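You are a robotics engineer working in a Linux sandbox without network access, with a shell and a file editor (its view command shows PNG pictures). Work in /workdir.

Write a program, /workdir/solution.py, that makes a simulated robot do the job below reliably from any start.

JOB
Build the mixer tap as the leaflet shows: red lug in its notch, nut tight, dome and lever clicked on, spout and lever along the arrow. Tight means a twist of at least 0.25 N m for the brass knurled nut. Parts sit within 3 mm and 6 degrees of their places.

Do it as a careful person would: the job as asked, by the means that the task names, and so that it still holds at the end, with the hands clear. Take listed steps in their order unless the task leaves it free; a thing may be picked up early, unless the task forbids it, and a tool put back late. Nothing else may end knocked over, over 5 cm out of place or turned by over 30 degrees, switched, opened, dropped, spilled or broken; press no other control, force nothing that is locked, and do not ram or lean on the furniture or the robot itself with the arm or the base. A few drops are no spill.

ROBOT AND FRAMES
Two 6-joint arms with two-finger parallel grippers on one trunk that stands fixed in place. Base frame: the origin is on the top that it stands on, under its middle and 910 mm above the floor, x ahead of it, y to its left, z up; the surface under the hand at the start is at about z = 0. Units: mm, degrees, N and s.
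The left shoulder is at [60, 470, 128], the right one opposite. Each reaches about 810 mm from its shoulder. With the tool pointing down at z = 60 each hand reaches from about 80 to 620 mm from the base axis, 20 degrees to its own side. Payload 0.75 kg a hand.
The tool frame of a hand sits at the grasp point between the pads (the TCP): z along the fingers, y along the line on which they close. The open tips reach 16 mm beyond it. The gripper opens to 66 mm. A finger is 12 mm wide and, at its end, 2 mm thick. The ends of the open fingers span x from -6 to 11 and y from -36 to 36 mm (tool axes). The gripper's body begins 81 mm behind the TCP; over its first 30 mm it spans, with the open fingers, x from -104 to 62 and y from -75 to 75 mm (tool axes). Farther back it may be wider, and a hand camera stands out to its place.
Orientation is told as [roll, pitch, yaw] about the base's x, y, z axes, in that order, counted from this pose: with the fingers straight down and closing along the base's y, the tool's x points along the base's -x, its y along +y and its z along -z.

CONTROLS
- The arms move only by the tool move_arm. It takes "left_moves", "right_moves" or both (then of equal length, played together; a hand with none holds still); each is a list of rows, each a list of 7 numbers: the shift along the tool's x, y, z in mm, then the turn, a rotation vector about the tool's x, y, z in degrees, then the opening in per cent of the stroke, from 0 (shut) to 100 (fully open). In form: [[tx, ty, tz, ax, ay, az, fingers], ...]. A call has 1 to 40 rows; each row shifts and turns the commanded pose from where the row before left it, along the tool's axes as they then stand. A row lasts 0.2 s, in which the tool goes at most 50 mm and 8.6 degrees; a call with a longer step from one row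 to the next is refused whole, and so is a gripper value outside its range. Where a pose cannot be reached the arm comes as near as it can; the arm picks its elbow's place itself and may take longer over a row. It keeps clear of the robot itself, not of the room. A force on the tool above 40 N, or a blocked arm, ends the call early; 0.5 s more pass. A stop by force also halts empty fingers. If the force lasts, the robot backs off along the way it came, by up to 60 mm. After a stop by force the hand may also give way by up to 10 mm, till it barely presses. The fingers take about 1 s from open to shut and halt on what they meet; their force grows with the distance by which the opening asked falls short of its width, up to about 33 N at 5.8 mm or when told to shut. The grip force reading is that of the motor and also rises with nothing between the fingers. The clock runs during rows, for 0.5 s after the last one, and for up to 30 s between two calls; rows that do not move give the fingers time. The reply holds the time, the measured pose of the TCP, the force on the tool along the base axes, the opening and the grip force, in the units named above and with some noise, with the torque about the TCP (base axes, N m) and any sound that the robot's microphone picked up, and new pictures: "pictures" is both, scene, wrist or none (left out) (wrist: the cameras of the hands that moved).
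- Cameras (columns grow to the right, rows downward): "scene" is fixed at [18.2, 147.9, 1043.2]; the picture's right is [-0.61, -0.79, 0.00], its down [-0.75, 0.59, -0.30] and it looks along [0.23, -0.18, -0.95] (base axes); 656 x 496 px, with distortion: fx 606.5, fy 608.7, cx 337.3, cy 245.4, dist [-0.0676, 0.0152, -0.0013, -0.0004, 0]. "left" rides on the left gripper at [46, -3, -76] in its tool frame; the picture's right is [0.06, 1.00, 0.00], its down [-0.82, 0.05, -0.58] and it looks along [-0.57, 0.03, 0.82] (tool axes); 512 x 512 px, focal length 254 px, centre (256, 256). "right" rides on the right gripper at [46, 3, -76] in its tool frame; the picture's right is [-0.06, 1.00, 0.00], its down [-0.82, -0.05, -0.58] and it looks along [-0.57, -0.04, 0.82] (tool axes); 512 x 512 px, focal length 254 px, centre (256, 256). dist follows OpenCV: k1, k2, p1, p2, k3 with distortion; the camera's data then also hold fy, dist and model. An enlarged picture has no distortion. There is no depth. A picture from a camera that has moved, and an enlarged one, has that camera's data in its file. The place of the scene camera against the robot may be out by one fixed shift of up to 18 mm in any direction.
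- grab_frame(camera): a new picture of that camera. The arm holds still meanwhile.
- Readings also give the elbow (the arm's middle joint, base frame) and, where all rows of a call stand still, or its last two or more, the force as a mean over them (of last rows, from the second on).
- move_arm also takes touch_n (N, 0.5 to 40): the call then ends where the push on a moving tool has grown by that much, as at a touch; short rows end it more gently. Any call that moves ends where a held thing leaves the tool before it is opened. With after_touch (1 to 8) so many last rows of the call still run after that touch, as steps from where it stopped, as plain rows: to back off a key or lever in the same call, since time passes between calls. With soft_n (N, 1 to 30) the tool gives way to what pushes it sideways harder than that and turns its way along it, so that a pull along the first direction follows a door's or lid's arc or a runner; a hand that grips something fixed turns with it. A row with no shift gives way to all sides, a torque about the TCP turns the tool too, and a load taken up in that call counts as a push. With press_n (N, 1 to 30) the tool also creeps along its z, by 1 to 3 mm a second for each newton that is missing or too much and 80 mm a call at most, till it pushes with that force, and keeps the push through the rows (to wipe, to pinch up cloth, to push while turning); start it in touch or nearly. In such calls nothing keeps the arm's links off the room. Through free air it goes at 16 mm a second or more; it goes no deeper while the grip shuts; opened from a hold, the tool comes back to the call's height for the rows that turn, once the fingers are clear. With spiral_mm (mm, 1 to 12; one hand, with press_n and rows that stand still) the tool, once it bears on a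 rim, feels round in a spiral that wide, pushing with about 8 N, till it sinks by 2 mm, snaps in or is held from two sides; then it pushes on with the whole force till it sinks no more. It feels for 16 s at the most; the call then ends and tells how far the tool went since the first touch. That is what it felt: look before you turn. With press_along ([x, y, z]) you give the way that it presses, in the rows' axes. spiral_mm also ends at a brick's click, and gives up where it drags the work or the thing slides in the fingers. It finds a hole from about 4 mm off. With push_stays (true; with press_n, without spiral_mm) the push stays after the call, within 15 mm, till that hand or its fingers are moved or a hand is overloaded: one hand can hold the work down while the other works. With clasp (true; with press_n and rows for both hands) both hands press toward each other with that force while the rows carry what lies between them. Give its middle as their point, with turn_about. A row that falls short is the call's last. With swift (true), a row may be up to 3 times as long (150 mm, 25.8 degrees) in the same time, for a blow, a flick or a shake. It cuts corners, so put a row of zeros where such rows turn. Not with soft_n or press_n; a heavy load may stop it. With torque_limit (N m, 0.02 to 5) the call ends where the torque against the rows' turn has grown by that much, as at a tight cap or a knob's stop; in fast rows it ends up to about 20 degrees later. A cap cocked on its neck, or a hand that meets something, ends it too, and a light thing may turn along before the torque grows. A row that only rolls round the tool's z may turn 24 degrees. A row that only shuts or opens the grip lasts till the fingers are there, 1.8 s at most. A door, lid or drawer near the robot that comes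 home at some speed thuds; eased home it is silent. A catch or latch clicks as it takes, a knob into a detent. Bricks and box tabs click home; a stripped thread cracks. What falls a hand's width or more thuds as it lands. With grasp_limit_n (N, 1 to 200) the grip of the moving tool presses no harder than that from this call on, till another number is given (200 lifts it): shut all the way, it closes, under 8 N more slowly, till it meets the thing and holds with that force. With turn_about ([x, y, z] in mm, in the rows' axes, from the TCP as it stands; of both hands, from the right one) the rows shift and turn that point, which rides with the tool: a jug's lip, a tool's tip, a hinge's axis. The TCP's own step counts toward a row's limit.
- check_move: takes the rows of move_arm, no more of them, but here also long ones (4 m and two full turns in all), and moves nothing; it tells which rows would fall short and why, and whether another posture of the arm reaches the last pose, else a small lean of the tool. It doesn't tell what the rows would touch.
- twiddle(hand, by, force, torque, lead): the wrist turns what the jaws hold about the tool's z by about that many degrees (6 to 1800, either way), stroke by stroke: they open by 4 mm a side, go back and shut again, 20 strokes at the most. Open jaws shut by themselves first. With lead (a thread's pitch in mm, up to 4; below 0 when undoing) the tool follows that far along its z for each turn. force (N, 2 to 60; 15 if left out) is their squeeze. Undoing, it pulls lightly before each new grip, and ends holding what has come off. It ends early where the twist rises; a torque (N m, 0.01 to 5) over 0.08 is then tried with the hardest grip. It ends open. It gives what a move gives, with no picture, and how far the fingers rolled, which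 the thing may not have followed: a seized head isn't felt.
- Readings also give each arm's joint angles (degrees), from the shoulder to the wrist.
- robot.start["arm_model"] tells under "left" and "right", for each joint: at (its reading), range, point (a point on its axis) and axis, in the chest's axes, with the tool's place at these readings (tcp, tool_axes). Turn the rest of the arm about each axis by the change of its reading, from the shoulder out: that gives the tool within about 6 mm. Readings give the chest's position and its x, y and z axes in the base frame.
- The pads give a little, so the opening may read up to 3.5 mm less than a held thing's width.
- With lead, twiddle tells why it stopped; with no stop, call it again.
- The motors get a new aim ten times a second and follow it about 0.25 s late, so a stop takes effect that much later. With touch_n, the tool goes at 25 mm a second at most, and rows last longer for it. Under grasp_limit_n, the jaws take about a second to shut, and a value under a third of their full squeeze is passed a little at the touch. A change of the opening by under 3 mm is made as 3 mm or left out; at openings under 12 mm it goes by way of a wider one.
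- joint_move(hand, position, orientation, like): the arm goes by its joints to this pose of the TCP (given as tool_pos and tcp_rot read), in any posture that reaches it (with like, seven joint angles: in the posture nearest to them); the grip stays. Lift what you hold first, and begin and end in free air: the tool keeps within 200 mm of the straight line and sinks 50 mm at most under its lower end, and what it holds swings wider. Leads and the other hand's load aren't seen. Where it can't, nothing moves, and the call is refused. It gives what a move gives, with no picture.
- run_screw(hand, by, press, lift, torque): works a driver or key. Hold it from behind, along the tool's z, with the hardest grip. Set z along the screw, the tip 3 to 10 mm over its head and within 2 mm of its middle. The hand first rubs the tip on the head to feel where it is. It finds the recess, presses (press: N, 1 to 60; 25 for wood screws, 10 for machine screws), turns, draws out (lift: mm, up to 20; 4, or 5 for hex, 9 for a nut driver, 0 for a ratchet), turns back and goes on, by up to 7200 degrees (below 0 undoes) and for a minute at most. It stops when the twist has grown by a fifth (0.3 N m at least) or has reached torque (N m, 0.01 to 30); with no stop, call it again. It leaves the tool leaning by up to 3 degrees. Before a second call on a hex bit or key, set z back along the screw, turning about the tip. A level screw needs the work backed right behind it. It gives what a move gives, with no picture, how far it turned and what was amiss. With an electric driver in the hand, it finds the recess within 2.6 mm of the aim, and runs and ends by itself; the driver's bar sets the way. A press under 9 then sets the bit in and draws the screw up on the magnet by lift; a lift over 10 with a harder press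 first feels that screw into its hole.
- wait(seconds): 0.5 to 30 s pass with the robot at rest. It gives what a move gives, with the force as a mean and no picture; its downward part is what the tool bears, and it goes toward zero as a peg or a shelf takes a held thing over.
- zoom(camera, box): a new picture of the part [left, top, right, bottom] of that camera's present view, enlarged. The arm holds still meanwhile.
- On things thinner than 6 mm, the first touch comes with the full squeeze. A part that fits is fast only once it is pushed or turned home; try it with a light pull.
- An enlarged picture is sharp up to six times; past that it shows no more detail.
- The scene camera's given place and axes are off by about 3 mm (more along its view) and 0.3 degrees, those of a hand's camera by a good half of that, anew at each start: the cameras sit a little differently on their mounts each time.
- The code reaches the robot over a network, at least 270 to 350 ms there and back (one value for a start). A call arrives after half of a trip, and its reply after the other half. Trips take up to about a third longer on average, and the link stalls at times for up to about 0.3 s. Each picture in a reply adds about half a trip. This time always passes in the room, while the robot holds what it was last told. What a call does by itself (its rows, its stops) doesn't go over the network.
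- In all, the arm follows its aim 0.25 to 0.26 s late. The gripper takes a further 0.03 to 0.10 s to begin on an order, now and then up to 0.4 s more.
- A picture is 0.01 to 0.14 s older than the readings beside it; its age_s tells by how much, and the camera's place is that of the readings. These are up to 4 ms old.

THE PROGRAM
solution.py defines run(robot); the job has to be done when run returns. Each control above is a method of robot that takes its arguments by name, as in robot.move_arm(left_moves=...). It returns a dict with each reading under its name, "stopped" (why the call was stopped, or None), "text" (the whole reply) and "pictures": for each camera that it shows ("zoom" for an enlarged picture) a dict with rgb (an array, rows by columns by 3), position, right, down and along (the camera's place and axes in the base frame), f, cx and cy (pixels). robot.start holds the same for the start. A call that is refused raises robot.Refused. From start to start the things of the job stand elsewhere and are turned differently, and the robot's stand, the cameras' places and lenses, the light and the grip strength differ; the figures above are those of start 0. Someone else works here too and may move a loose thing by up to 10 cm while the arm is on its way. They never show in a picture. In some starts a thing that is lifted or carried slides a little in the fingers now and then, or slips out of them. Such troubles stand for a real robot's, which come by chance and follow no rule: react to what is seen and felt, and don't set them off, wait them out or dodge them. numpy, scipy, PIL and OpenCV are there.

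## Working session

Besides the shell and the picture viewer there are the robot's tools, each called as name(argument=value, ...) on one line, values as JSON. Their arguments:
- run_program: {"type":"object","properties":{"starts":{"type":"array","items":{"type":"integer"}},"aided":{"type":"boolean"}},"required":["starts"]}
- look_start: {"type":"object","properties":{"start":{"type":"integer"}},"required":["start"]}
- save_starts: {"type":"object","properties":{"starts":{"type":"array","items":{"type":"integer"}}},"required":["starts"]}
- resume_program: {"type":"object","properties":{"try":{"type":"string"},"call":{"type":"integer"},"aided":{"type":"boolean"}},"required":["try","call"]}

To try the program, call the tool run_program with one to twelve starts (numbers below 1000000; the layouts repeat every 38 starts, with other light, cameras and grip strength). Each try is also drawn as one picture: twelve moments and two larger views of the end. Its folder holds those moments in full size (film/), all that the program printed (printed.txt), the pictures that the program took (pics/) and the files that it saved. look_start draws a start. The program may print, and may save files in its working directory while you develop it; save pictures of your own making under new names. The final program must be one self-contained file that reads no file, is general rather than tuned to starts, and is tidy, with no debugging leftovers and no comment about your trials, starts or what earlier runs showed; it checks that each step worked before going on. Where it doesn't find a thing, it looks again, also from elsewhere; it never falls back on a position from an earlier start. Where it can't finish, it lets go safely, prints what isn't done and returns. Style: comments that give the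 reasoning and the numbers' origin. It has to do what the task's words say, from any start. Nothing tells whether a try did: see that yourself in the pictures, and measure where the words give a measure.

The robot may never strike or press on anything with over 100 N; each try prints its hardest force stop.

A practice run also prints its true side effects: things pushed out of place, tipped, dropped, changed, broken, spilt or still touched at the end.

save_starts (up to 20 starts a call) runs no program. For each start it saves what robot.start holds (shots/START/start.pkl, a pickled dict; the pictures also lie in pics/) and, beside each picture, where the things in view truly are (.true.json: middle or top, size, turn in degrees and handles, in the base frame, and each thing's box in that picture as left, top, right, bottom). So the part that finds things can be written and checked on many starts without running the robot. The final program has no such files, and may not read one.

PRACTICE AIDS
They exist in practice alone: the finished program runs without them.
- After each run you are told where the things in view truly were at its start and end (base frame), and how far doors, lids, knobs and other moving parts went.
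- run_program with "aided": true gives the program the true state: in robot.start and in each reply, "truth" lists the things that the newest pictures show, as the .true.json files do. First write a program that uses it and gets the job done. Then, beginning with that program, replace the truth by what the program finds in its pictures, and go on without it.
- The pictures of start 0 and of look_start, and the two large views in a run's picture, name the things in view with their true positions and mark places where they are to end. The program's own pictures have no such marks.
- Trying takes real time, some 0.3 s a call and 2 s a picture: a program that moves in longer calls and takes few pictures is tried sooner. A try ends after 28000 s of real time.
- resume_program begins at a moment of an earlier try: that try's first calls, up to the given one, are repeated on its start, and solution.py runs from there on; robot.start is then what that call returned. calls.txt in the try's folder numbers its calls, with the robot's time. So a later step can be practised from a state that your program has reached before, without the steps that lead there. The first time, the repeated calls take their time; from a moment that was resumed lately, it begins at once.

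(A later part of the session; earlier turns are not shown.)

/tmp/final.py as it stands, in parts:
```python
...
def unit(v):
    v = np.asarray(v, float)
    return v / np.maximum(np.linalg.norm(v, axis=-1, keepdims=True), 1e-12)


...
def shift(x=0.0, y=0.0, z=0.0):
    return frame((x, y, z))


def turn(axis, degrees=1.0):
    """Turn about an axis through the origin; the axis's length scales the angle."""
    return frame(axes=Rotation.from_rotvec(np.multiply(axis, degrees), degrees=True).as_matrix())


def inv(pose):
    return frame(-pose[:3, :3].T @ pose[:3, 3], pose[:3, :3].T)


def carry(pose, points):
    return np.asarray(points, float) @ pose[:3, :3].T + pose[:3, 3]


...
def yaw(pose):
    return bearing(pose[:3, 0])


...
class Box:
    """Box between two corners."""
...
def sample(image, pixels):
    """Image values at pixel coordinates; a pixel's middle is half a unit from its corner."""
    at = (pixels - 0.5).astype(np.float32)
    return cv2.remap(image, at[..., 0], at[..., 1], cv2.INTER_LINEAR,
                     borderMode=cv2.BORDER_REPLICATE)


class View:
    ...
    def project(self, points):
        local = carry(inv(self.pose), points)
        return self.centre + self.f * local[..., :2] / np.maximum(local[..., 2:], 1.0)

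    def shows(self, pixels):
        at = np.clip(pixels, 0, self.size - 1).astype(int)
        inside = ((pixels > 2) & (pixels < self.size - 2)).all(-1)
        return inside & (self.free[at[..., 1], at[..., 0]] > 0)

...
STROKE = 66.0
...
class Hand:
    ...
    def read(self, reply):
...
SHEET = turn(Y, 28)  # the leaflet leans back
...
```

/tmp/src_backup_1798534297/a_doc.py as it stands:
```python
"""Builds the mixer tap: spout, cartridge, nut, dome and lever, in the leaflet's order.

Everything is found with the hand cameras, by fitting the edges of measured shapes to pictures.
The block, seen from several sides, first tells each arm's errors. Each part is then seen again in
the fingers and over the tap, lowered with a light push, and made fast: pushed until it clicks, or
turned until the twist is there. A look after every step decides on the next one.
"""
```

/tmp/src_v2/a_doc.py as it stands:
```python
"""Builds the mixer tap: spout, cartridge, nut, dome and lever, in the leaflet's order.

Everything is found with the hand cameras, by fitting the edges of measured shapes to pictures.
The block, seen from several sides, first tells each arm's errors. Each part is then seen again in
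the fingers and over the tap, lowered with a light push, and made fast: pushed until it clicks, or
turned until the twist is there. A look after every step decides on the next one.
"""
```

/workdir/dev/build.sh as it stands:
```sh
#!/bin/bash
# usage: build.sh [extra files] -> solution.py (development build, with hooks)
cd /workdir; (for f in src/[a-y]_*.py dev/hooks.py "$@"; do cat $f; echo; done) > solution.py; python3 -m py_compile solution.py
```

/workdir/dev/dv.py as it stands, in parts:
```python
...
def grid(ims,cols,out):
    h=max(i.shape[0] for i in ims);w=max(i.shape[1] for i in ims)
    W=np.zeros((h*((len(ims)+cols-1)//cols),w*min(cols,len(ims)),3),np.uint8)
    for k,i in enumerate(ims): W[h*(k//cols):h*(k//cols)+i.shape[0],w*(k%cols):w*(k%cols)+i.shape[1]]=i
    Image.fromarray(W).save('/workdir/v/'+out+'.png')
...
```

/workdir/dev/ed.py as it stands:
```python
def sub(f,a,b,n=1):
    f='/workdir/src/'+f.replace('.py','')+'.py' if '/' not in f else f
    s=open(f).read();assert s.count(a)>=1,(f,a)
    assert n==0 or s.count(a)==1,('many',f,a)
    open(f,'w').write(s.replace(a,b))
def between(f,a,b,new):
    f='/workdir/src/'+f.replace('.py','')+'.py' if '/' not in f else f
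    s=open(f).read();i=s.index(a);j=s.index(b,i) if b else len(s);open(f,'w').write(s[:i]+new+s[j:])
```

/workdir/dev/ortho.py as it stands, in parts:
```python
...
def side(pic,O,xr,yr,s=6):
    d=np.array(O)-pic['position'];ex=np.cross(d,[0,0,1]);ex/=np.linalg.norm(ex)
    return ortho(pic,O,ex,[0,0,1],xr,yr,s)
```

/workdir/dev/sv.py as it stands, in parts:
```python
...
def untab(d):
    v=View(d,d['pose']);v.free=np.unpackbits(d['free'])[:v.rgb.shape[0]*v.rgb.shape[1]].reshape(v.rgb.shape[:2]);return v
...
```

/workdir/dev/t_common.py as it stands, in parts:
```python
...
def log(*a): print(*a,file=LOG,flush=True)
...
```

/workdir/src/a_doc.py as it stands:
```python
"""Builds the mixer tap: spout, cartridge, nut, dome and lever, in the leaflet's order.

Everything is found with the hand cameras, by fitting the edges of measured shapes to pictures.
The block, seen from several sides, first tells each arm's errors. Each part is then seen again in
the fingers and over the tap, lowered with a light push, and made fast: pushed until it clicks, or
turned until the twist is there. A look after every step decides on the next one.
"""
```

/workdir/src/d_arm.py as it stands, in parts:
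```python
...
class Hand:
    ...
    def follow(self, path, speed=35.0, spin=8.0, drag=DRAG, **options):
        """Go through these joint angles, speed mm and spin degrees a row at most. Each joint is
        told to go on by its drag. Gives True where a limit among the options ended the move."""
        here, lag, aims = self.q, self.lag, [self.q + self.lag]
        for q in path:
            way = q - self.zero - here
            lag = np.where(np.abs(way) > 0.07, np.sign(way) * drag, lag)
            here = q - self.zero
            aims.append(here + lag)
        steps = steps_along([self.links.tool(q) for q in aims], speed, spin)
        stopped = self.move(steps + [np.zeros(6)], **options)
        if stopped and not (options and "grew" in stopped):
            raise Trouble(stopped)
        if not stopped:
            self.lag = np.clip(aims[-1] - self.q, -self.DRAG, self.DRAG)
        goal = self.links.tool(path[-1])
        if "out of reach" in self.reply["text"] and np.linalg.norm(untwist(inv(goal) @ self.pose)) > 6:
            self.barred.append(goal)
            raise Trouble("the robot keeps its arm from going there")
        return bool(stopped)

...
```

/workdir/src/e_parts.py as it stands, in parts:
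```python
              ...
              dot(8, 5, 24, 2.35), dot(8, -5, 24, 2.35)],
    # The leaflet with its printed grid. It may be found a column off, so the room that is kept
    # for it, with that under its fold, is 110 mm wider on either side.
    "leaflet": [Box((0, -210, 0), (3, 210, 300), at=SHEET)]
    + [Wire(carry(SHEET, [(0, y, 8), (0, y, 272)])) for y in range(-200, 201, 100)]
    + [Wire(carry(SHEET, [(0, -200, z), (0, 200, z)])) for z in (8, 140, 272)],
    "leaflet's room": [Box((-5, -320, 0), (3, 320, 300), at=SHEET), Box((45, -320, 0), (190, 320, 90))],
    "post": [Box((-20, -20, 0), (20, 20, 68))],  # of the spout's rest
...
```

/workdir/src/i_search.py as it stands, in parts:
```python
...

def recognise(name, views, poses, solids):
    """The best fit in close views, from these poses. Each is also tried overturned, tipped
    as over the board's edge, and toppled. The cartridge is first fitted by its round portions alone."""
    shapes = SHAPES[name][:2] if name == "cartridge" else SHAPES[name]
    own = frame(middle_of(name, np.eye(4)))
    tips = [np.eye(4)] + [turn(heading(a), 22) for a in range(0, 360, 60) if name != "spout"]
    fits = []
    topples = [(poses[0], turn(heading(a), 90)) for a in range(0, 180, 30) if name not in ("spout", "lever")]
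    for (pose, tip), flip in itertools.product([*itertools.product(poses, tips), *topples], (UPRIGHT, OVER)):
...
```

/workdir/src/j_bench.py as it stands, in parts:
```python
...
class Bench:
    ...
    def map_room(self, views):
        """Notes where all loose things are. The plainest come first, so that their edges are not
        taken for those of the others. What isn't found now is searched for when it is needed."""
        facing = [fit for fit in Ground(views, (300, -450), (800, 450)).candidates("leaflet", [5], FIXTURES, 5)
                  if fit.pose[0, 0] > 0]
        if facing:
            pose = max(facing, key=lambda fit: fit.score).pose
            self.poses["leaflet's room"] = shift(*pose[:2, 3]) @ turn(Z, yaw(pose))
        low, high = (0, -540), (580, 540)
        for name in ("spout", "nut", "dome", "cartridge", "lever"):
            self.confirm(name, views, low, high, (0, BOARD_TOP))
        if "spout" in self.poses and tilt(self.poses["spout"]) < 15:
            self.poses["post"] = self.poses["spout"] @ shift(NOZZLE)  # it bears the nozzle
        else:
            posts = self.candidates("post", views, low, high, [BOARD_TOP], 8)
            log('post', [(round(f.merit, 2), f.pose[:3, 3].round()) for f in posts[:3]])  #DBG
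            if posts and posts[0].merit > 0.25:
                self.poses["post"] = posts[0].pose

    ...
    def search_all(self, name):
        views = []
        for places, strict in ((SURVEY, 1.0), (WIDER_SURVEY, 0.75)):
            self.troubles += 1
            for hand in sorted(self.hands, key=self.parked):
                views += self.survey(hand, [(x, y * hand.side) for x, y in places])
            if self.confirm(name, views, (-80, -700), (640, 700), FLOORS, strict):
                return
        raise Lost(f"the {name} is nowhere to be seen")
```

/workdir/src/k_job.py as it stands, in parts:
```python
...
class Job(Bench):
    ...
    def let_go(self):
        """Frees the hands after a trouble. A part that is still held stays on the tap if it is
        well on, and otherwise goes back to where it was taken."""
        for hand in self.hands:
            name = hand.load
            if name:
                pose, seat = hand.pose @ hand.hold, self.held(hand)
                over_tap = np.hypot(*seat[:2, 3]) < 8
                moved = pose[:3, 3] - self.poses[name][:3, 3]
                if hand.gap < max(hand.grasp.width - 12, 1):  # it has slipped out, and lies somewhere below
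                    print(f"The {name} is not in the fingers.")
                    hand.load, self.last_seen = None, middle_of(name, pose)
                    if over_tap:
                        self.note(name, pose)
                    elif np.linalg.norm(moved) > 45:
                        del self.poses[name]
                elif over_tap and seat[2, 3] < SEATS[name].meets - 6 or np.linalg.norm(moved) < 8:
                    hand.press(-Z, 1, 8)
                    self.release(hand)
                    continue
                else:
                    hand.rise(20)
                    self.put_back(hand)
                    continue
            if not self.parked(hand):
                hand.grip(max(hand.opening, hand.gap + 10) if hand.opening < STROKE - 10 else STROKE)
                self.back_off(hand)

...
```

```bash
cd /workdir; cat src/h_grasp* src/c_fit*; cat dev/chaos.py dev/chaos2.py dev/sum.sh dev/lg.sh
```

```text
# ---------------------------------------------------------------------------------------------
# Choosing a grasp
# ---------------------------------------------------------------------------------------------
TIPS = np.array([3.4, 0, 16])  # the middle of the fingertips, in the tool's axes
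PADS = np.array([1.5, 0, 6])  # and that of the pads
# Width between the pads, and the height of their middle on the part: so high that the fingertips
# stay clear of the spout's tube, the body's rim and the dome; and where it is only moved about.
GRIPS = {"spout": (54.4, 54, 54), "cartridge": (35.2, 40, 28), "nut": (48.7, 15, 14),
         "dome": (55.2, 32, 24), "lever": (45, 14, 7)}
# The pads let a part swing about the line on which they close from about 0.15 N m on. The spout
# (3 N) is therefore held in line with its tube, or by the tube at its centre of gravity.
BALANCE = 60.0  # mm along the tube

Grasp = namedtuple("Grasp", "cost tool width opening")  # tool: its pose in the part's axes
Way = namedtuple("Way", "cost poses")  # poses of a part, from hovering to set down


def across(height, azimuth, lean):
    """Tool across a part's axis, leaning about the line on which the fingers close. With a lean
    below 0 the fingers point toward the azimuth, away from the camera."""
    return shift(z=height) @ turn(Z, azimuth) @ turn(Y, lean) @ DOWN @ shift(*-PADS)


def serves(name, height, azimuth, lean):
    """Whether the hand keeps off the spout's tube, and off the lever's blade, which it would turn."""
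    if name == "lever":
        balls = hand_balls(across(height, azimuth, lean), GRIPS[name][0])
        return (clear_of(SHAPES[name][1:2], balls[:, :3]) - balls[:, 3]).min() > 3
    return name != "spout" or azimuth % 180 == 90 and abs(lean) < 40


def azimuths(name, pose):
    """Of a round part that lies at this pose, some grasps close exactly level."""
    level = 45 < tilt(pose) < 135 and name not in ("spout", "lever")
    return bearing(pose[2, :2]) * level + np.arange(0, 360, 15)


def grasps(name, pose=np.eye(4)):
    """The grasps across a part's axis that serve on the tap, the most upright ones first."""
    width, height, _ = GRIPS[name]
    return [Grasp((lean / 22) ** 2, across(height, azimuth, lean), width, min(STROKE, width + 22))
            for lean in (0, -8, 10, -16, 20, -25, 32, -35, 45, -45, 55, -55, 65, -65, 78, -78, 90, -90)
            for azimuth in azimuths(name, pose) if serves(name, height, azimuth, lean)]


def loose_grasps(name, pose):
    """The grasps with which a part is only moved about: from any side, and for tight corners also
    with a narrow opening, or by two flat faces."""
    width, _, height = GRIPS[name]
    found = [Grasp(cost, across(height, azimuth, lean), width, opening)
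             for lean in range(-165, 181, 15) for azimuth in azimuths(name, pose) if serves(name, height, azimuth, lean)
             for cost, opening in ((0, min(STROKE, width + 22)), (4, width + 9))]
    # The cost, the middle between the faces, the pads' distance from there, and the width.
    faces = {"nut": [(3, shift(z=14), 20, 28)], "dome": [(3, shift(z=27), 22, 54.5)],
             "lever": [(0, BLADE @ shift(out), 2, 5.2) for out in (28, 45)]}.get(name, [])
    for (cost, middle, off, wide), azimuth, side in itertools.product(faces, azimuths(name, pose), (Y, -Y)):
        if name != "lever" or abs(wrap(2 * azimuth)) >= 120:
            tool = middle @ turn(Z, azimuth) @ frame_zx((-off, 0, 0), X, side) @ shift(*-PADS)
            found.append(Grasp(cost, tool, wide, np.clip(wide + 11, 44, STROKE)))
    return found


def tube_grasps():
    """The spout from its side, where the pads' width takes the ring's push. The camera faces the
    ring, and sees it the better the more the fingers point toward it."""
    found = []
    for roll, lean in itertools.product((50, 60, 70, 80, 90, 105), (-30, -20, -10, 0, 12)):
        for side in (1, -1):
            tool = (TUBE @ shift(z=BALANCE) @ turn(Z, side * roll) @ frame_zx((0, 0, 0), X, Z)
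                    @ turn(Y, lean) @ shift(*-PADS) @ shift(z=-2))
            found.append(Grasp(2 + ((lean + 25) / 20) ** 2 + ((roll - 70) / 25) ** 2, tool, 19.4, 34))
    return found


def tip_grasps(name):
    """No grip: the fingertips 4 mm over the part's top, on the middle of its rim."""
    top, opening = {"spout": (54, 48), "dome": (54, 37), "lever": (24, 20)}[name]
    return [Grasp((lean / 14) ** 2, shift(z=top + 4) @ turn(Z, azimuth) @ turn(Y, lean) @ DOWN @ shift(*-TIPS),
                  opening, opening) for lean in (0, -8, 8, -16, 16, -25, 25, -35) for azimuth in range(0, 360, 15)]


class Reach:
    """Costs of tool poses for one hand, by posture and by how tight the room is there."""

    def __init__(self, room, hand, skip=(), floor=BOARD_TOP, at_tap=False, margin=0.0):
        self.hand, self.clearance, self.margin = hand, room.gauge(hand, skip, floor, at_tap), margin
        self.known = {}

    def cost(self, poses, gap=STROKE):
        """The highest cost among poses that follow one another; endless if a joint has to jump."""
        worst, last = 0.0, None
        for pose in poses:
            key = (gap, *np.round(pose[:3].ravel() + 1e-4, 2))
                self.known[key] = self._cost(pose, gap)
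            cost, q = self.known[key]
            if cost == np.inf or last is not None and np.abs(q - last).max() > 50:
                return np.inf
            worst, last = max(worst, cost), q
        return worst

    def _cost(self, pose, gap):
        q = self.hand.links.solve(pose)
        cost = strain(self.hand.links, q)
        if any(np.linalg.norm(untwist(inv(barred) @ pose) * [1, 1, 1, 2, 2, 1]) < 30 for barred in self.hand.barred):
            cost = np.inf
        if cost < np.inf:
            room = self.clearance(arm_balls(self.hand, q, gap)) - self.margin
            fingers, rest = room[:2 * len(FINGER)].min(), room[2 * len(FINGER):].min()
            cost += np.inf if fingers < 1 or rest < 4 else (
                3 * max(1 - fingers / 8, 0) ** 2 + 4 * max(1 - rest / 30, 0) ** 2)
        return cost, q


def floor_under(name, pose):
    """Height of the board or the top under the place where the part is taken, 2 mm generous."""
    points = carry(pose, skin_of(SHAPES[name][:1]) if name == "cartridge" else SKINS[name])
    place = carry(pose @ TUBE, BALANCE * Z) if name == "spout" else carry(pose, GRIPS[name][1] * Z)
    return np.clip(points[np.linalg.norm((points - place)[:, :2], axis=1) < 45, 2].min(), -12, BOARD_TOP) + 2


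def slant_cost(tool):
    """A hand that slants far comes near the top with its body."""
    return (angle_between(tool[:3, 2], -Z) / 35) ** 2 if tool[2, 2] < -0.4 else np.inf


def choose_grasp(room, name, ways, aside):
    """The least cost, and the (hand, grasp, way) with which the part can be taken where it is
    and brought along one of the ways: onto the tap, or aside."""
    pose, best = room.poses[name], (np.inf, None)
    floor = floor_under(name, pose)
    options = (loose_grasps if aside else grasps)(name, pose) + (tube_grasps() if name == "spout" else [])
    on_tap = np.hypot(*(inv(room.poses["block"]) @ pose)[:2, 3]) < 25
    for hand in room.hands:
        here, there = Reach(room, hand, [name], floor, on_tap), Reach(room, hand, [name], at_tap=not aside)
        for grasp in options:
            tool = pose @ grasp.tool
            cost = grasp.cost + (slant_cost(tool) if aside else 0)
            if cost < best[0] and tool[2, 2] < -0.4:
                cost += here.cost([tool @ shift(z=-45), tool, shift(z=30) @ tool], grasp.opening)
                for way in ways:
                    total = cost + way.cost
                    if aside and total < best[0]:
                        total += slant_cost(way.poses[-1] @ grasp.tool)
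                    if total < best[0]:
                        total += there.cost((at @ grasp.tool for at in way.poses), grasp.opening if aside else STROKE)
                        best = min(best, (total, (hand, grasp, way)), key=lambda found: found[0])
    log('choose', name, 'aside' * aside, best[0], best[1] and (best[1][0].name, best[1][1].width, 'lean', round(angle_between(best[1][1].tool[:3, 2], -Z)), 'way', round(best[1][2].cost, 1)))  #DBG
    return best


def choose_nudge(room, name):
    """The (hand, first pose, last pose) with which the shut fingertips best slide a part out of a
    corner where no grasp has room. They push 12 mm up: lower, a sagging hand would drag what
    bears the part; higher, the part would topple."""
    pose, solids = room.poses[name], room.solids([name])
    points, middle = carry(pose, SKINS[name]), carry(pose, GRIPS[name][2] * Z)
    floor = np.clip(points[:, 2].min(), BOARD_TOP, BLOCK_TOP)
    reaches = [Reach(room, hand, [name], floor - 4) for hand in room.hands]
    steep = sorted((grasp for grasp in loose_grasps(name, pose) if grasp.cost < 4),
                   key=lambda grasp: slant_cost(pose @ grasp.tool))[:24:2]

    def gap(way):  # 15 mm up, where the block counts that stands on feet, but not a top that bears the part
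        return clear_of(solids, points + way + 15 * Z).min()

    slides = []
    for angle, far in itertools.product(range(0, 360, 10), (50, 90, 130, 180)):
        way = far * heading(angle)
        # The top is only known to be there in front of the trunk.
        if (middle + way)[0] > 80 and min(gap(way * k) for k in np.linspace(0, 1, 10)) > min(gap(0 * way), 4) - 2:
            overhead = clear_of(solids, middle + way + np.outer((50, 100, 150), Z)).min()
            taking = min(reach.cost([frame(way) @ pose @ grasp.tool], grasp.opening)
                         for reach in reaches for grasp in steep)
            slides.append((far / 50 + max(130 - overhead, 0) / 12 + 2 * min(taking, 12), angle, way))
    best = np.inf, None
    for along in reaches:
        beside = Reach(room, along.hand, floor=floor)
        for wish, angle, way in sorted(slides, key=lambda slide: slide[0]):
            behind = middle - np.outer(range(0, 200, 3), heading(angle))
            tips = np.r_[behind[np.argmax(clear_of(placed(SHAPES[name], pose), behind) > 16), :2], floor + 12]
            for lean, sway, azimuth in itertools.product((0, -20, 20, -40, 40), (0, -20, 20), range(0, 360, 45)):
                first = frame(tips) @ turn(Z, angle + azimuth) @ turn(Y, lean) @ turn(X, sway) @ DOWN @ shift(*-TIPS)
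                cost = wish + slant_cost(first)
                if cost < best[0]:
                    cost += beside.cost([first @ shift(z=-45), first], 0)
                if cost < best[0]:
                    cost += along.cost((frame(k * way) @ first for k in np.linspace(0, 1, 13)), 0)
                    best = min(best, (cost, (along.hand, first, frame(way) @ first)), key=lambda found: found[0])
    log('nudge', name, best[0], best[1] and (best[1][0].name, 'lean', round(angle_between(best[1][1][:3, 2], -Z)), (best[1][2] - best[1][1])[:2, 3]))  #DBG
    if best[1] is None:
        raise Trouble(f"neither hand can take the {name}")
    return best[1]


def choose_stroke(room, name, options, low, degrees):
    """The (hand, grasp, arc) with which a part on the tap is best taken, brought down to the pose
    low and turned there toward so many degrees. A unit of cost weighs as 12 degrees."""
    best = -np.inf, None
    for hand in room.hands:
        reach = Reach(room, hand, [name], at_tap=True)
        for grasp in options:
            tool = room.poses[name] @ grasp.tool
            cost = reach.cost([tool @ shift(z=-45), tool, low @ grasp.tool], grasp.opening)
            arc = 0.0
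            while cost < np.inf:
                if abs(arc) >= min(abs(degrees), 15):
                    merit = abs(arc) + 60 * (arc == degrees) - 12 * (grasp.cost + cost)
                    best = max(best, (merit, (hand, grasp, arc)), key=lambda found: found[0])
                if arc == degrees:
                    break
                before, arc = arc, arc + np.clip(degrees - arc, -15, 15)
                arc = degrees if abs(arc - degrees) < 1e-6 else arc
                cost = max(cost, reach.cost((low @ turn(Z, a) @ grasp.tool for a in (before, arc)), grasp.opening))
    log('stroke', name, round(degrees), best[0], best[1] and (best[1][0].name, 'lean', angle_between(best[1][1].tool[:3, 2], -Z).round(), 'arc', round(best[1][2])))  #DBG
    if best[1] is None:
        raise Trouble(f"neither hand can reach the {name} on the tap")
    return best[1]
# ---------------------------------------------------------------------------------------------
# Pictures, and fitting a shape's edges to them
# ---------------------------------------------------------------------------------------------
def sample(image, pixels):
    """Image values at pixel coordinates; a pixel's middle is half a unit from its corner."""
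    at = (pixels - 0.5).astype(np.float32)
    return cv2.remap(image, at[..., 0], at[..., 1], cv2.INTER_LINEAR,
                     borderMode=cv2.BORDER_REPLICATE)


class View:
    """A pinhole picture. pose is the camera's (x right, y down, z ahead); free marks the pixels
    that the fingers do not cover."""

    def __init__(self, picture, pose=None):
        self.rgb, self.f = picture["rgb"], float(picture["f"])
        self.centre = np.array([picture["cx"], picture["cy"]], float)
        self.size = np.array(self.rgb.shape[1::-1])
        self.pose = pose if pose is not None else frame_zx(
            picture["position"], picture["along"], picture["right"])
        self.free = np.ones(self.rgb.shape[:2], np.uint8)
        self.slopes = {}

    def project(self, points):
        local = carry(inv(self.pose), points)
        return self.centre + self.f * local[..., :2] / np.maximum(local[..., 2:], 1.0)

    def shows(self, pixels):
        at = np.clip(pixels, 0, self.size - 1).astype(int)
        inside = ((pixels > 2) & (pixels < self.size - 2)).all(-1)
        return inside & (self.free[at[..., 1], at[..., 0]] > 0)

    def without(self, shapes):
        """The same picture with these placed shapes masked, 4 mm generous."""
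        view = copy.copy(self)
        view.free = self.free.copy()
        for shape in shapes:
            points = (skin_of([shape])[:, None] + 4 * np.vstack([np.eye(3), -np.eye(3)])).reshape(-1, 3)
            if carry(inv(self.pose), points)[:, 2].min() > 20:
                cv2.fillConvexPoly(view.free, cv2.convexHull(self.project(points).astype(np.int32)), 0)
        return view

    def slope(self, blur):
        """Gradients of the logarithm of each colour: alike in light and in shadow. The 25 grey
        levels added keep the grain of dark places small. They are kept in thousandths."""
        if blur not in self.slopes:
            smooth = cv2.GaussianBlur(np.log(self.rgb.astype(np.float32) + 25), (0, 0), blur)
            self.slopes[blur] = [np.round(cv2.Sobel(smooth, -1, k, 1 - k, scale=2500 * blur / 8)).astype(np.int16)
                                 for k in (1, 0)]
        return self.slopes[blur]

    def edge_evidence(self, pixels, normals, blur):
        """0 to 1: how clearly an edge runs across these normals. The steps in the wood's grain
        are about 0.02 to 0.05 in the logarithm, those at a part's rim mostly over 0.15."""
        gx, gy = (sample(g, pixels) / np.float32(1000) for g in self.slope(blur))
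        nx, ny = normals[..., :1], normals[..., 1:]
        across, along = (np.sqrt((g ** 2).mean(-1)) for g in (gx * nx + gy * ny, gx * ny - gy * nx))
        step = np.maximum(across - 1.5 * along, 0)
        return step, step ** 2 / (step ** 2 + 0.09 ** 2)


class Fit:
    """A fitted pose; the share of the edges in view that was found (score; weakest is that of the
    shape that fits worst); their length (seen, mm) and their share of all edges that face the
    cameras (shown); and the covariance of a shift and turn in the shapes' own axes."""

    def __init__(self, pose, score=0.0, weakest=0.0, seen=0.0, shown=0.0, cov=None):
        self.pose, self.score, self.weakest, self.seen = pose, score, weakest, seen
        self.cov = np.eye(6) * 1e4 if cov is None else cov
        # For ranking: a blade laid along some straight edge lacks its hub, a scrap in view says little.
        self.merit = np.sqrt(score * weakest * shown)


def _search_lines(shapes, pose, view, reach, step, others):
    """Edges that lie within reach (mm) to either side of the shape's edges. Gives their offsets
    (mm) and strengths, each line's weight, how a twist of the pose moves it, the size of a
    pixel there and the number of its shape; and the weight of all lines, in view or not."""
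    camera = inv(pose) @ view.pose
    eye = camera[:3, 3]
    points, tangents, weights, owners = seen_edges(shapes, eye, step)
    there = carry(pose, points)
    pixels = view.project(there)
    keep = view.shows(pixels) & ((points - eye) @ camera[:3, 2] > 20)
    keep &= ~hidden_by(others, there, view.pose[:3, 3])
    if keep.sum() < 4:
        return None
    across = np.cross(unit(points - eye), tangents)
    weights = weights * np.linalg.norm(across, axis=1)
    points, pixels, across = points[keep], pixels[keep], unit(across[keep])
    in_picture = across @ camera[:3, :2]
    scale = view.f / ((points - eye) @ camera[:3, 2]) / np.linalg.norm(in_picture, axis=1)
    normals = unit(in_picture)
    wide = max(reach * np.median(scale), 2.5)
    blur = 0.9 if wide < 14 else 1.6 if wide < 40 else 2.8
    gap = blur * 0.7
    offsets = np.arange(-np.ceil(wide / gap) - 1, np.ceil(wide / gap) + 2) * gap
    spots = pixels[:, None] + offsets[:, None] * normals[:, None]
    size, evidence = view.edge_evidence(spots, normals[:, None], blur)
    left, mid, right = size[:, :-2], size[:, 1:-1], size[:, 2:]
    strength = evidence[:, 1:-1] * ((mid > left) & (mid >= right) & view.shows(spots[:, 1:-1]))
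    peak = offsets[1:-1] + gap * np.clip(
        (right - left) / np.maximum(2 * (2 * mid - left - right), 1e-6), -0.5, 0.5)
    best = np.argsort(-strength, 1)[:, :5]
    moves = np.hstack([across, np.radians(np.cross(points, across))])
    return (np.take_along_axis(peak, best, 1) / scale[:, None],
            np.take_along_axis(strength, best, 1), weights[keep], moves, 1 / scale, owners[keep], weights)


def fit_shape(shapes, views, start, cov, reach=6.0, step=2.0, others=(), guesses=24, slack=0.12):
    """Fit the pose of the shapes to the views, from a start that is up to reach (mm) off.

    cov is the doubt in the start, as a covariance of a shift and turn in the shapes' axes.
    others are placed shapes that may stand in the way; slack (mm) is how far views may disagree.
    Each search line keeps several edges; many guesses settle among them, the best one goes on."""
    firm = np.linalg.inv(cov)
    random = np.random.default_rng(0)
    pose, result = start, Fit(start)
    reaches = [reach]
    while reaches[-1] > max(1.0, 4 * slack):
        reaches.append(reaches[-1] / 2.2)
    for reach in reaches + reaches[-1:]:
        lines = [_search_lines(shapes, pose, view, reach, step, others) for view in views]
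        lines = [found for found in lines if found is not None]
        if not lines:
            return Fit(pose)
        offset, strength, weight, moves, pixel, owner, whole = (np.concatenate(part) for part in zip(*lines))
        shown = weight.sum() / whole.sum() * len(lines) / len(views)
        # Errors are shared along an edge, so about 12 mm of it count as one measurement.
        weight = weight * step / 12.0
        pull = untwist(inv(pose) @ start)
        loose = firm + (moves.T * weight) @ moves / weight.sum() * 6 / (reach * 0.6) ** 2
        trials = random.multivariate_normal(np.zeros(6), np.linalg.inv(loose),
                                            guesses if reach > 1.0 else 1)
        trials[0] = 0
        for blur in np.geomspace(reach / 3, reach / 8, 6):
            sigma = np.hypot(np.hypot(blur, slack), 0.45 * pixel)
            miss = offset - (trials @ moves.T)[..., None]
            like = strength * np.exp(-0.5 * (miss / sigma[:, None]) ** 2)
            total = like.sum(-1)
            trust = weight / sigma ** 2 / (total + 0.3)
            normal = (moves.T * (trust * total)[:, None]) @ moves + firm
            push = (trust * (like * miss).sum(-1)) @ moves + (pull - trials) @ firm
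            merit = (np.log(np.minimum(total, 1) + 0.3) @ weight
                     - 0.5 * (((trials - pull) @ firm) * (trials - pull)).sum(1))
            trials = trials + np.linalg.solve(normal, push[..., None])[..., 0]
        best = np.argmax(merit)
        pose = pose @ twist(trials[best])
        found, lengths = (12.0 * np.bincount(owner, w) for w in (like[best].max(-1) * weight, weight))
        score = found.sum() / lengths.sum()
        weakest = np.min(found / np.maximum(lengths, 1), where=lengths > 80, initial=score)
        result = Fit(pose, score, weakest, lengths.sum(), shown, np.linalg.inv(normal[best]))
        result.parts=[(round(float(a/max(b,1)),2),int(b)) for a,b in zip(found,lengths)]  #DBG
    return result


# development only: lets each listed part fall once on its way to the tap, to practise the recovery
DROP={'cartridge':1,'nut':1,'dome':1,'lever':1}
_hover=Job.hover
def hover(self,hand,angle,t):
    n=hand.load
    if DROP.get(n):
        DROP[n]-=1
        rng=np.random.default_rng(int(hand.reply['time_s']*10))
        goal=self.on_axis(SEATS[n].clear+12,angle)@inv(hand.hold);f=rng.uniform(0.1,0.6)
        at=hand.pose[:3,3]*(1-f)+goal[:3,3]*f;at[2]=rng.uniform(130,170)
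        reach=Reach(self.room,hand,margin=10)
        for k in range(300):
            P=frame(at)@turn(Z,rng.uniform(0,360))@turn(Y,rng.uniform(-85,85))@turn(X,rng.uniform(-60,60))@DOWN
            if tilt(P@hand.hold)>95-k/4 and reach.cost([P])<6 and clear_of(self.room.solids([n]),carry(P@hand.hold,SKINS[n])).min()>20: break
        else: P=frame(at,hand.pose[:3,:3])
        self.go(hand,P);log('CHAOS drop',n,at,tilt(P@hand.hold))
        hand.grip(STROKE);hand.line(shift(z=20)@hand.pose@shift(z=-20),10);hand.grip(0)
        raise Trouble('the held thing left the tool')
    return _hover(self,hand,angle,t)
Job.hover=hover
# development only: takes each part once otherwise than the program believes, as if it had slid or swung
PLAN={}
SKIP=[0]; FAIL=[0]; INMOUNT=[0]
_shut,_refit_hold,_mount,_sink=Job.shut,Job.refit_hold,Job.mount,Job.sink
def mount(self,name):
    if not PLAN:
        k=int(abs(self.robot.start['left_tool_pos'][0])*10)
        for i,n in enumerate(('cartridge','nut','dome','lever')): PLAN[n]='ABCD'[(k+i)%4]
        log('CHAOS plan',PLAN)
    INMOUNT[0]=name not in self.seated
    try: return _mount(self,name)
    finally: INMOUNT[0]=SKIP[0]=FAIL[0]=0
def shut(self,hand,name,grasp):
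    mode=PLAN.get(name) if INMOUNT[0] and abs(grasp.width-GRIPS[name][0])<1 else None
    if mode:
        big={'cartridge':6,'nut':16,'dome':18,'lever':11}[name]
        slide,swings={'A':(big,(0,)),'B':(big/2,(35,-35,25,-25)),'C':(0,(-40,40,-28,28)),'D':(big/2,(60,-60,50,-50,35,-35))}[mode]
        reach=Reach(self.room,hand,[name],floor_under(name,self.poses[name]))
        for sw in swings:
            tool=self.poses[name]@shift(z=slide)@grasp.tool@frame(PADS)@turn(Y,sw)@frame(-PADS)
            if reach.cost([hand.pose,tool],grasp.opening)<np.inf and straight(hand.links,hand.joints,tool,6,2) and (name!='lever' or (lambda b:(clear_of(placed(SHAPES[name][1:2],self.poses[name]),b[:,:3])-b[:,3]).min()>3)(hand_balls(tool,45))):
                PLAN[name]=None
                hand.line(tool,6);hand.settle(tool,1.2);hand.grip(0)
                hand.load,hand.grasp,hand.hold=name,grasp,inv(grasp.tool)
                log('CHAOS',mode,name,slide,sw,txt(hand))
                SKIP[0]=mode in 'BD';FAIL[0]=mode=='D'
                return self.check_grip(hand)
    return _shut(self,hand,name,grasp)
def refit_hold(self,hand):
    if SKIP[0]: SKIP[0]=0; return
    return _refit_hold(self,hand)
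def sink(self,hand,angle):
    if FAIL[0]: FAIL[0]=0; raise Trouble('chaos')
    return _sink(self,hand,angle)
Job.shut,Job.refit_hold,Job.mount,Job.sink=shut,refit_hold,mount,sink
#!/bin/bash
# sum.sh STARTS : only what was unusual in each run
for s in "$@"; do echo -n "#$s: "; W=110 /workdir/dev/lg.sh $s '===== spout' | grep -E '^TROUBLE|^inspect|^nudge|aside|^check' | awk '/^check/{ok=($3>=0.36); n[$2]++; if(ok) next} {print} END{printf "checks"; for(k in n) printf " %s:%d",substr(k,1,3),n[k]; print ""}' | sed -E "s/\[\(0[^]]*\)\]//; s/[(),'\"]//g; s/cartridge/car/; s/inspect/I/; s/choose/C/; s/tilt /t/; s/yaw /y/; s/ mid//; s/lean //; s/\. / /g; s/TROUBLE (Trouble)?/T:/; s/stopped in row [0-9]+ //; s/the held thing left the tool.*/SLIP/" | tr '\n' '|'; echo; done
#!/bin/bash
# lg.sh START [from-pattern] : condensed log of last run
d=$(ls -d /workdir/runs/*_start$1 | tail -1)
sed -n "/${2:-.}/,\$p" $d/log.txt | grep -v -E '^  turned|^   step|^  File|^    [a-z^~]|^Traceback|^$|^ +\^' | sed -E 's/np.float64\(([^)]*)\)/\1/g; s/ +/ /g; s/; the commanded pose is now the measured one//' | cut -c1-${W:-170}
```

```bash
cd /workdir; python3 - <<'EOF'
exec(open('/workdir/dev/ed.py').read())
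sub('d_arm','''if stopped and not (options and "grew" in stopped):''','''if stopped and not (options and "asked" in stopped):''')
sub('e_parts','''    # The leaflet with its printed grid. It may be found a column off, so the room that is kept
    # for it, with that under its fold, is 110 mm wider on either side.
''','''    # The leaflet with its printed grid; and the room that is kept for it, with that under its
    # fold, 25 mm wider on either side.
''')
sub('e_parts','''[Box((-5, -320, 0), (3, 320, 300), at=SHEET), Box((45, -320, 0), (190, 320, 90))]''','''[Box((-5, -235, 0), (3, 235, 300), at=SHEET), Box((45, -235, 0), (190, 235, 90))]''')
sub('i_search','''def recognise(name, views, poses, solids):''','''def leaflet_centred(views, pose):
    """The leaflet's grid also fits a column off. Its ends settle that: the paper is bluer than the
    top beside it, so the pose slides to where the colour steps most at both ends, 210 mm out."""
    along = np.arange(-400.0, 401, 5)
    sheet = pose @ SHEET
    points = carry(sheet, [[(0, y, z) for y in along] for z in range(10, 130, 6)])
    total, count = 0, 1e-6
    for view in views:
        pixels = view.project(points)
        colour = np.log(sample(view.rgb, pixels) + 5.0)
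        weight = view.shows(pixels) * np.maximum(unit(points - view.pose[:3, 3]) @ sheet[:3, 0], 0)
        weight *= carry(inv(view.pose), points)[..., 2] > 20
        total, count = total + (weight * (colour[..., 2] - colour[..., 0])).sum(0), count + weight.sum(0)
    blue = total / count

    def step(offset):
        return sum(blue[np.abs(out - 190) < 19].mean() - blue[np.abs(out - 230) < 19].mean()
                   for out in (along - offset, offset - along))

    return pose @ shift(y=max(range(-130, 131, 5), key=step))


def recognise(name, views, poses, solids):''')
sub('j_bench','''self.poses["leaflet's room"] = shift(*pose[:2, 3]) @ turn(Z, yaw(pose))''','''self.poses["leaflet's room"] = leaflet_centred(views, shift(*pose[:2, 3]) @ turn(Z, yaw(pose)))''')
EOF
grep -rhoE "stopped[^;]{0,100}" runs/04*/calls.txt 2>/dev/null | sort | uniq -c | sort -rn | head; grep -rhE "^TROUBLE" runs/*/log.txt | sed -E 's/[0-9]+/N/g' | cut -c1-150 | sort | uniq -c | sort -rn | head -30
cat > dev/leaf5.py <<'EOF'
exec(open('/workdir/dev/sv.py').read())
R={**pickle.load(open('/tmp/leaf0.pkl','rb')),**pickle.load(open('/tmp/leaf1.pkl','rb'))}
errs=[]
for s,(G,P,_) in sorted(R.items()):
    D,B,_=pickle.load(open(f'/workdir/runs/{s}/survey2.pkl','rb'));V=[untab(d) for d in D]
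    pose=leaflet_centred(V,shift(*P[:2,3])@turn(Z,yaw(P)))
    e=inv(G)@pose;errs.append((round(e[0,3]),round(e[1,3]),round(yaw(e))))
print(*errs)
EOF
head -20 dev/sv.py; dev/build.sh; python3 dev/leaf5.py
```

```text
     69 TROUBLE Trouble('neither hand can take the lever')
     45 TROUBLE Trouble('neither hand can take the cartridge')
     38 TROUBLE Missing('dome')
     37 TROUBLE Missing('cartridge')
     29 TROUBLE Trouble('stopped in row N (left hand): the held thing left the tool; the commanded pose is now the measured one')
     26 TROUBLE Trouble('the held thing left the tool')
     18 TROUBLE Missing('spout')
     16 TROUBLE Trouble('neither hand can reach the spout on the tap')
     14 TROUBLE Trouble('a pose is out of reach')
     13 TROUBLE Trouble('the robot keeps its arm from going there')
     13 TROUBLE Trouble('neither hand can take the dome')
     12 TROUBLE Trouble('stopped in row N (right hand): the held thing left the tool; the commanded pose is now the measured one')
     11 TROUBLE Missing('block')
      9 TROUBLE Trouble('stopped in row N (left hand): the force on the tool passed its limit at N N (the readings are from after the stop); the commanded pos
      9 TROUBLE Missing('nut')
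      9 TROUBLE Missing('lever')
      8 TROUBLE Trouble('the right arm finds no clear way')
      6 TROUBLE Trouble('stopped in row N (right hand): the force on the tool passed its limit at N N (the readings are from after the stop); the commanded po
      5 TROUBLE Trouble("stopped in row N (left hand): the force on the tool changed by as much as was asked; the commanded pose now lies on the row's line, a
      4 TROUBLE Trouble("stopped in row N (right hand): the force on the tool changed by as much as was asked; the commanded pose now lies on the row's line, 
      3 TROUBLE Trouble('the spout does not go down')
      2 TROUBLE Trouble('the dome has swung too far in the fingers')
      2 TROUBLE Trouble('stopped in row N (right hand): the arm was blocked (hand on something outside); the commanded pose is now the measured one')
      1 TROUBLE Trouble('the nut has swung too far in the fingers')
      1 TROUBLE Trouble('the nut does not go down')
      1 TROUBLE Trouble('the lever has swung too far in the fingers')
      1 TROUBLE Trouble('the left arm finds no clear way')
      1 TROUBLE Trouble('the cartridge does not go down')
      1 TROUBLE Trouble('neither hand can take the nut')
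exec(open('/workdir/dev/dv.py').read())
def untab(d):
    v=View(d,d['pose']);v.free=np.unpackbits(d['free'])[:v.rgb.shape[0]*v.rgb.shape[1]].reshape(v.rgb.shape[:2]);return v
def survey(s):
    f=sorted(glob.glob(f'/workdir/runs/*_start{s}/survey.pkl'))[-1]
    D,B,T=pickle.load(open(f,'rb'));V=[]
    for d in D:
        v=untab(d);v.tag,v.handname,v.raw=d['tag'],d['hand'],d['raw'];V.append(v)
    return V,B,T
(-1, -7, 0) (-13, -1, -1) (-13, -7, 0) (-8, -5, -1) (-6, -5, 2) (-9, -1, 0) (-6, -3, 0) (0, -2, 0) (2, -2, 0) (2, -7, 0) (2, 1, 1) (2, -14, 0) (-6, -10, 1) (10, -11, -1) (2, -6, 0) (-7, 3, 1) (-3, 1, -2) (1, -6, -1) (2, 1, -1) (-11, -2, -1) (-18, -6, 3) (-10, -4, -1) (1, -7, 0) (-2, -8, 0) (1, -1, 0) (-1, -14, 3) (-12, -10, 1) (-8, -7, 1) (1, -3, 1) (-9, -1, -1) (-1, -2, 0) (-10, -5, -1) (0, -7, 1) (-5, -4, 2) (-8, -8, -1) (-20, 0, 1) (1, -7, 1) (-10, -1, -1) (-10, -6, 0) (2, -1, 0) (-1, -2, 0) (-12, -8, 0) (4, -5, -2) (-11, -1, 2) (0, -3, 0) (-6, -3, -1) (0, -8, 0)
```

```bash
cd /workdir; W=150 dev/lg.sh 108 '===== dome' | grep -E '^TROUBLE|^inspect|^nudge|^choose|^check|CHAOS|shut|refit|put back' | head -70
```

```text
choose dome 0.03 ('left', 55.2, 'lean', 0, 'way', 0)
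 refit dome 0.7 321 0 [ 0.81 0.12 -0.15 -0. -0.17 0. ]
CHAOS B dome 9.0 25 t=922.0 gap=53.6 F=[-1.2 1.5 -0.1] T=[-0.02 0.02 0.01]
 refit dome 0.68 333 1 [ 14.97 8.48 -3.6 12.29 -22.14 0.06]
TROUBLE Trouble('the dome has swung too far in the fingers')
 refit dome 0.76 323 0 [ 0.45 0.58 -0.19 0.14 0.73 0. ]
put back dome 40.0 2.08 0.22 189 [292.96 166.12 9. ] 0.0 lean 24.69
inspect dome 0.64 0.64 643 mid [295. 166. 37.] tilt 1 yaw 15
choose dome 0.03 ('left', 55.2, 'lean', 0, 'way', 0)
 refit dome 0.68 326 0 [-1.05 -0.38 -0.41 -0.07 0.14 0. ]
 shut dome t=976.3 gap=53.5 F=[ 0.3 -0.1 6.5] T=[0.26 0.02 0.09]
 refit dome 0.68 294 0 [ 0.22 0.69 0.78 -0.43 -0.32 0. ]
TROUBLE Trouble('stopped in row 6 (left hand): the held thing left the tool')
inspect dome 0.28 0.28 541 mid [444. 170. 93.] tilt 81 yaw -88
inspect dome 0.12 0.11 426 mid [269. 307. 35.] tilt 106 yaw -22
inspect dome 0.17 0.17 513 mid [297. 74. 89.] tilt 85 yaw -179
inspect dome 0.31 0.3 520 mid [110. 166. 30.] tilt 96 yaw 93
check dome 0.26 [(0.26, 517)] [ 1.31 -2. 62.15 -0.91 -0.88 -0. ]
inspect dome 0.19 0.19 499 mid [ 411. -224. 31.] tilt 74 yaw -178
inspect dome 0.1 0.1 573 mid [ 158. -426. 103.] tilt 15 yaw -90
inspect dome 0.36 0.35 449 mid [ 407. -175. 37.] tilt 85 yaw 0
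inspect dome 0.18 0.18 513 mid [ 242. -191. 23.] tilt 84 yaw 78
inspect dome 0.27 0.27 563 mid [ 415. -227. 40.] tilt 101 yaw -174
inspect dome 0.23 0.19 463 mid [ 180. -139. 92.] tilt 102 yaw 5
inspect dome 0.32 0.31 555 mid [ 276. -187. 26.] tilt 120 yaw -179
choose dome 11.53 ('right', 55.2, 'lean', 65, 'way', 0)
 refit dome 0.05 270 0 [-0.05 -1.35 0.39 -0.99 0.24 0. ]
TROUBLE Missing('dome')
inspect dome 0.48 0.47 400 mid [ 269. -183. 18.] tilt 121 yaw -179
choose dome 14.98 ('right', 55.2, 'lean', 78, 'way', 0)
choose dome aside 10.18 ('right', 55.2, 'lean', 60, 'way', 0)
 refit dome 0.0 272 0 [-0.22 -0.3 -0.52 0.23 -0.05 0. ]
TROUBLE Missing('dome')
inspect dome 0.47 0.42 398 mid [ 269. -183. 17.] tilt 122 yaw -170
choose dome 15.21 ('right', 55.2, 'lean', 78, 'way', 0)
choose dome aside 13.93 ('right', 55.2, 'lean', 90, 'way', 10.9)
 refit dome 0.65 267 1 [-2.78 6.16 -1.75 9.46 2.8 -0. ]
 shut dome t=1373.3 gap=0.0 F=[ 1.4 -0.8 5.2] T=[ 0.02 -0.06 -0.03]
TROUBLE Missing('dome')
inspect dome 0.38 0.38 415 mid [ 271. -178. 12.] tilt 64 yaw -172
inspect dome 0.28 0.29 342 mid [ 205. -137. 105.] tilt 88 yaw 2
inspect dome 0.27 0.21 315 mid [ 314. -130. 91.] tilt 107 yaw -180
inspect dome 0.41 0.4 399 mid [ 268. -183. 22.] tilt 116 yaw 173
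choose dome 14.49 ('right', 55.2, 'lean', 78, 'way', 0)
choose dome aside 13.75 ('right', 55.2, 'lean', 75, 'way', 11.0)
 refit dome 0.66 261 1 [-5.94 -0.56 4.26 -3.51 1.52 0. ]
 shut dome t=1480.0 gap=0.0 F=[ 2.4 1.5 -1.4] T=[-0.05 -0.02 0.01]
TROUBLE Missing('dome')
inspect dome 0.36 0.35 564 mid [ 269. -188. 20.] tilt 125 yaw 159
inspect dome 0.42 0.31 460 mid [ 203. -120. 96.] tilt 89 yaw 91
choose dome 21.35 ('left', 55.2, 'lean', 90, 'way', 0)
choose dome aside inf None
 refit dome 0.23 266 1 [-1.24 0.45 -4.78 -3.95 -0.48 0.03]
TROUBLE Missing('dome')
inspect dome 0.41 0.41 479 mid [ 208. -113. 92.] tilt 98 yaw 94
choose dome inf None
choose dome aside 18.23 ('right', 55.2, 'lean', 105, 'way', 15.6)
 refit dome 0.15 274 1 [ 5.85 5.05 0.19 3.22 -3.87 -0. ]
TROUBLE Missing('dome')
inspect dome 0.45 0.45 542 mid [ 202. -112. 88.] tilt 87 yaw 89
choose dome 21.96 ('left', 55.2, 'lean', 90, 'way', 0)
choose dome aside inf None
 refit dome 0.26 268 0 [ 0.75 0.67 -3.4 -0.1 -0.24 0. ]
TROUBLE Missing('dome')
inspect dome 0.27 0.27 563 mid [ 201. -116. 80.] tilt 106 yaw 112
inspect dome 0.36 0.27 463 mid [ 240. -126. 89.] tilt 89 yaw 2
inspect dome 0.25 0.24 453 mid [ 407. -235. 28.] tilt 110 yaw -85
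inspect dome 0.05 0.05 589 mid [ 144. -257. 25.] tilt 18 yaw -90
inspect dome 0.22 0.22 556 mid [ 222. -240. 26.] tilt 21 yaw -93
check dome 0.27 [(0.27, 524)] [ 0.2 0.11 64.16 0.94 2.36 -0. ]
```

```bash
cd /workdir; python3 - <<'EOF'
exec(open('/workdir/dev/ed.py').read())
sub('k_job','''                    elif np.linalg.norm(moved) > 45:
                        del self.poses[name]
''','''                    elif np.linalg.norm(moved) > 45:
                        del self.poses[name]
                        hand.opening = STROKE  # in free air; open fingers hide less in the search
''')
sub('j_bench','(-80, -700), (640, 700)','(-80, -700), (700, 700)')
EOF
dev/build.sh dev/chaos2.py
```

```text
(no output)
```

run_program(starts=[108,110,111,112])

```text
start 108: the program ran to its end; ended at 1120 s after 427 calls; force stops 0; side effects: none; picture: runs/047_start108/film.png
truly, at the start (base frame, mm): tap body block middle [253.0, -28.0, 84.0], turned -88.0 degrees; tap cartridge middle [82.0, 76.0, 19.0], turned 92.0 degrees; swivel spout middle [267.0, -275.0, 30.0], turned 117.0 degrees; brass knurled nut middle [226.0, 283.0, 23.0], turned -178.0 degrees; chrome dome cover middle [290.0, 169.0, 36.0], turned -88.0 degrees; tap lever middle [392.0, 251.0, 28.0], turned 75.0 degrees; tap parts board middle [293.0, -26.0, 40.0], turned -88.0 degrees; tap leaflet middle [598.0, -101.0, 133.0], turned -83.0 degrees
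truly, at the end (base frame, mm): tap body block middle [258.0, -30.0, 84.0], turned -88.0 degrees; tap cartridge middle [255.0, 29.0, 164.0], turned -86.0 degrees; swivel spout middle [261.0, -56.0, 133.0], turned -87.0 degrees; brass knurled nut middle [256.0, 30.0, 161.0], turned -135.0 degrees; chrome dome cover middle [256.0, 30.0, 157.0], turned -24.0 degrees; tap lever middle [257.0, -9.0, 205.0], turned -88.0 degrees
Trying again: stopped in row 5 (right hand): the held thing left the tool; the commanded pose is now the measured one.
The spout is not in the fingers.
The nut has slid in the fingers; taking it afresh.
The nut is tight at 0.53 N m.
Trying again: the dome has swung too far in the fingers.
The tap is built.

start 110: the program ran to its end; ended at 1083 s after 415 calls; force stops 0; side effects: none; picture: runs/047_start110/film.png
truly, at the start (base frame, mm): tap body block middle [227.0, 10.0, 84.0], turned 11.0 degrees; tap cartridge middle [163.0, 177.0, 42.0], turned -68.0 degrees; swivel spout middle [189.0, -205.0, 33.0], turned 155.0 degrees; brass knurled nut middle [214.0, 297.0, 23.0], turned 72.0 degrees; chrome dome cover middle [233.0, 201.0, 36.0], turned -89.0 degrees; tap lever middle [356.0, 312.0, 28.0], turned 63.0 degrees; tap leaflet middle [536.0, -100.0, 133.0], turned -93.0 degrees; tap parts board middle [252.0, 17.0, 40.0], turned -90.0 degrees
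truly, at the end (base frame, mm): tap body block middle [237.0, 16.0, 84.0], turned 9.0 degrees; tap cartridge middle [178.0, 5.0, 164.0], turned 9.0 degrees; swivel spout middle [263.0, 19.0, 133.0], turned 8.0 degrees; brass knurled nut middle [178.0, 6.0, 161.0], turned -116.0 degrees; chrome dome cover middle [178.0, 6.0, 157.0], turned 145.0 degrees; tap lever middle [216.0, 13.0, 205.0], turned 9.0 degrees
Trying again: the cartridge has swung too far in the fingers.
The nut has slid in the fingers; taking it afresh.
The nut is tight at 0.52 N m.
Trying again: the dome has swung too far in the fingers.
The tap is built.

start 111: the program ran to its end; ended at 1165 s after 470 calls; force stops 0; side effects: none; picture: runs/047_start111/film.png
truly, at the start (base frame, mm): tap body block middle [276.0, 19.0, 84.0], turned 146.0 degrees; tap cartridge middle [193.0, 196.0, 42.0], turned -66.0 degrees; swivel spout middle [189.0, -194.0, 32.0], turned -171.0 degrees; brass knurled nut middle [218.0, 357.0, 22.0], turned 90.0 degrees; chrome dome cover middle [284.0, 205.0, 36.0], turned -91.0 degrees; tap lever middle [365.0, 345.0, 28.0], turned -4.0 degrees; tap parts board middle [275.0, 10.0, 40.0], turned -91.0 degrees; tap leaflet middle [600.0, 99.0, 133.0], turned -97.0 degrees
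truly, at the end (base frame, mm): tap body block middle [287.0, 22.0, 84.0], turned 149.0 degrees; tap cartridge middle [339.0, -8.0, 164.0], turned 148.0 degrees; swivel spout middle [265.0, 35.0, 133.0], turned 149.0 degrees; brass knurled nut middle [338.0, -9.0, 161.0], turned -55.0 degrees; chrome dome cover middle [338.0, -9.0, 157.0], turned -61.0 degrees; tap lever middle [306.0, 10.0, 205.0], turned 149.0 degrees
Trying again: the cartridge has swung too far in the fingers.
The nut has slid in the fingers; taking it afresh.
The nut is tight at 0.51 N m.
Trying again: the dome has swung too far in the fingers.
Trying again: the dome is not where it should be.
Trying again: stopped in row 7 (left hand): the held thing left the tool; the commanded pose is now the measured one.
The lever is not in the fingers.
The tap is built.

start 112: the program ran to its end; ended at 1121 s after 421 calls; force stops 0; side effects: none; picture: runs/047_start112/film.png
truly, at the start (base frame, mm): tap body block middle [220.0, -11.0, 84.0], turned -28.0 degrees; tap cartridge middle [172.0, 167.0, 42.0], turned -72.0 degrees; swivel spout middle [312.0, -289.0, 27.0], turned -50.0 degrees; brass knurled nut middle [295.0, 366.0, 14.0], turned 43.0 degrees; chrome dome cover middle [140.0, 307.0, 33.0], turned 49.0 degrees; tap lever middle [422.0, 312.0, 31.0], turned -124.0 degrees; tap parts board middle [288.0, -11.0, 40.0], turned -93.0 degrees; tap leaflet middle [596.0, -94.0, 133.0], turned -90.0 degrees
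truly, at the end (base frame, mm): tap body block middle [227.0, -17.0, 84.0], turned -28.0 degrees; tap cartridge middle [173.0, 10.0, 164.0], turned -32.0 degrees; swivel spout middle [250.0, -29.0, 133.0], turned -28.0 degrees; brass knurled nut middle [174.0, 11.0, 161.0], turned 140.0 degrees; chrome dome cover middle [174.0, 11.0, 157.0], turned -38.0 degrees; tap lever middle [208.0, -6.0, 205.0], turned -27.0 degrees
Trying again: the cartridge has swung too far in the fingers.
The nut has slid in the fingers; taking it afresh.
The nut is tight at 0.51 N m.
Trying again: the dome has swung too far in the fingers.
The tap is built.
```

```bash
cd /workdir; python3 dev/final.py /workdir/solution.py; cp solution.py dev/final_v3.py; rm -rf /tmp/src_v3; cp -r src /tmp/src_v3; md5sum solution.py; wc solution.py; grep -n -i -E "DBG|log\(|chaos|dump|keep\(|open\(" solution.py | grep -v np.log
```

```text
2284 lines; long: []
unused: ['_']
  local unused in hides {'eye'}
undefined: set()
2a279b7576e18215b2206085be5d576a  solution.py
  2283  14898 116865 solution.py
```

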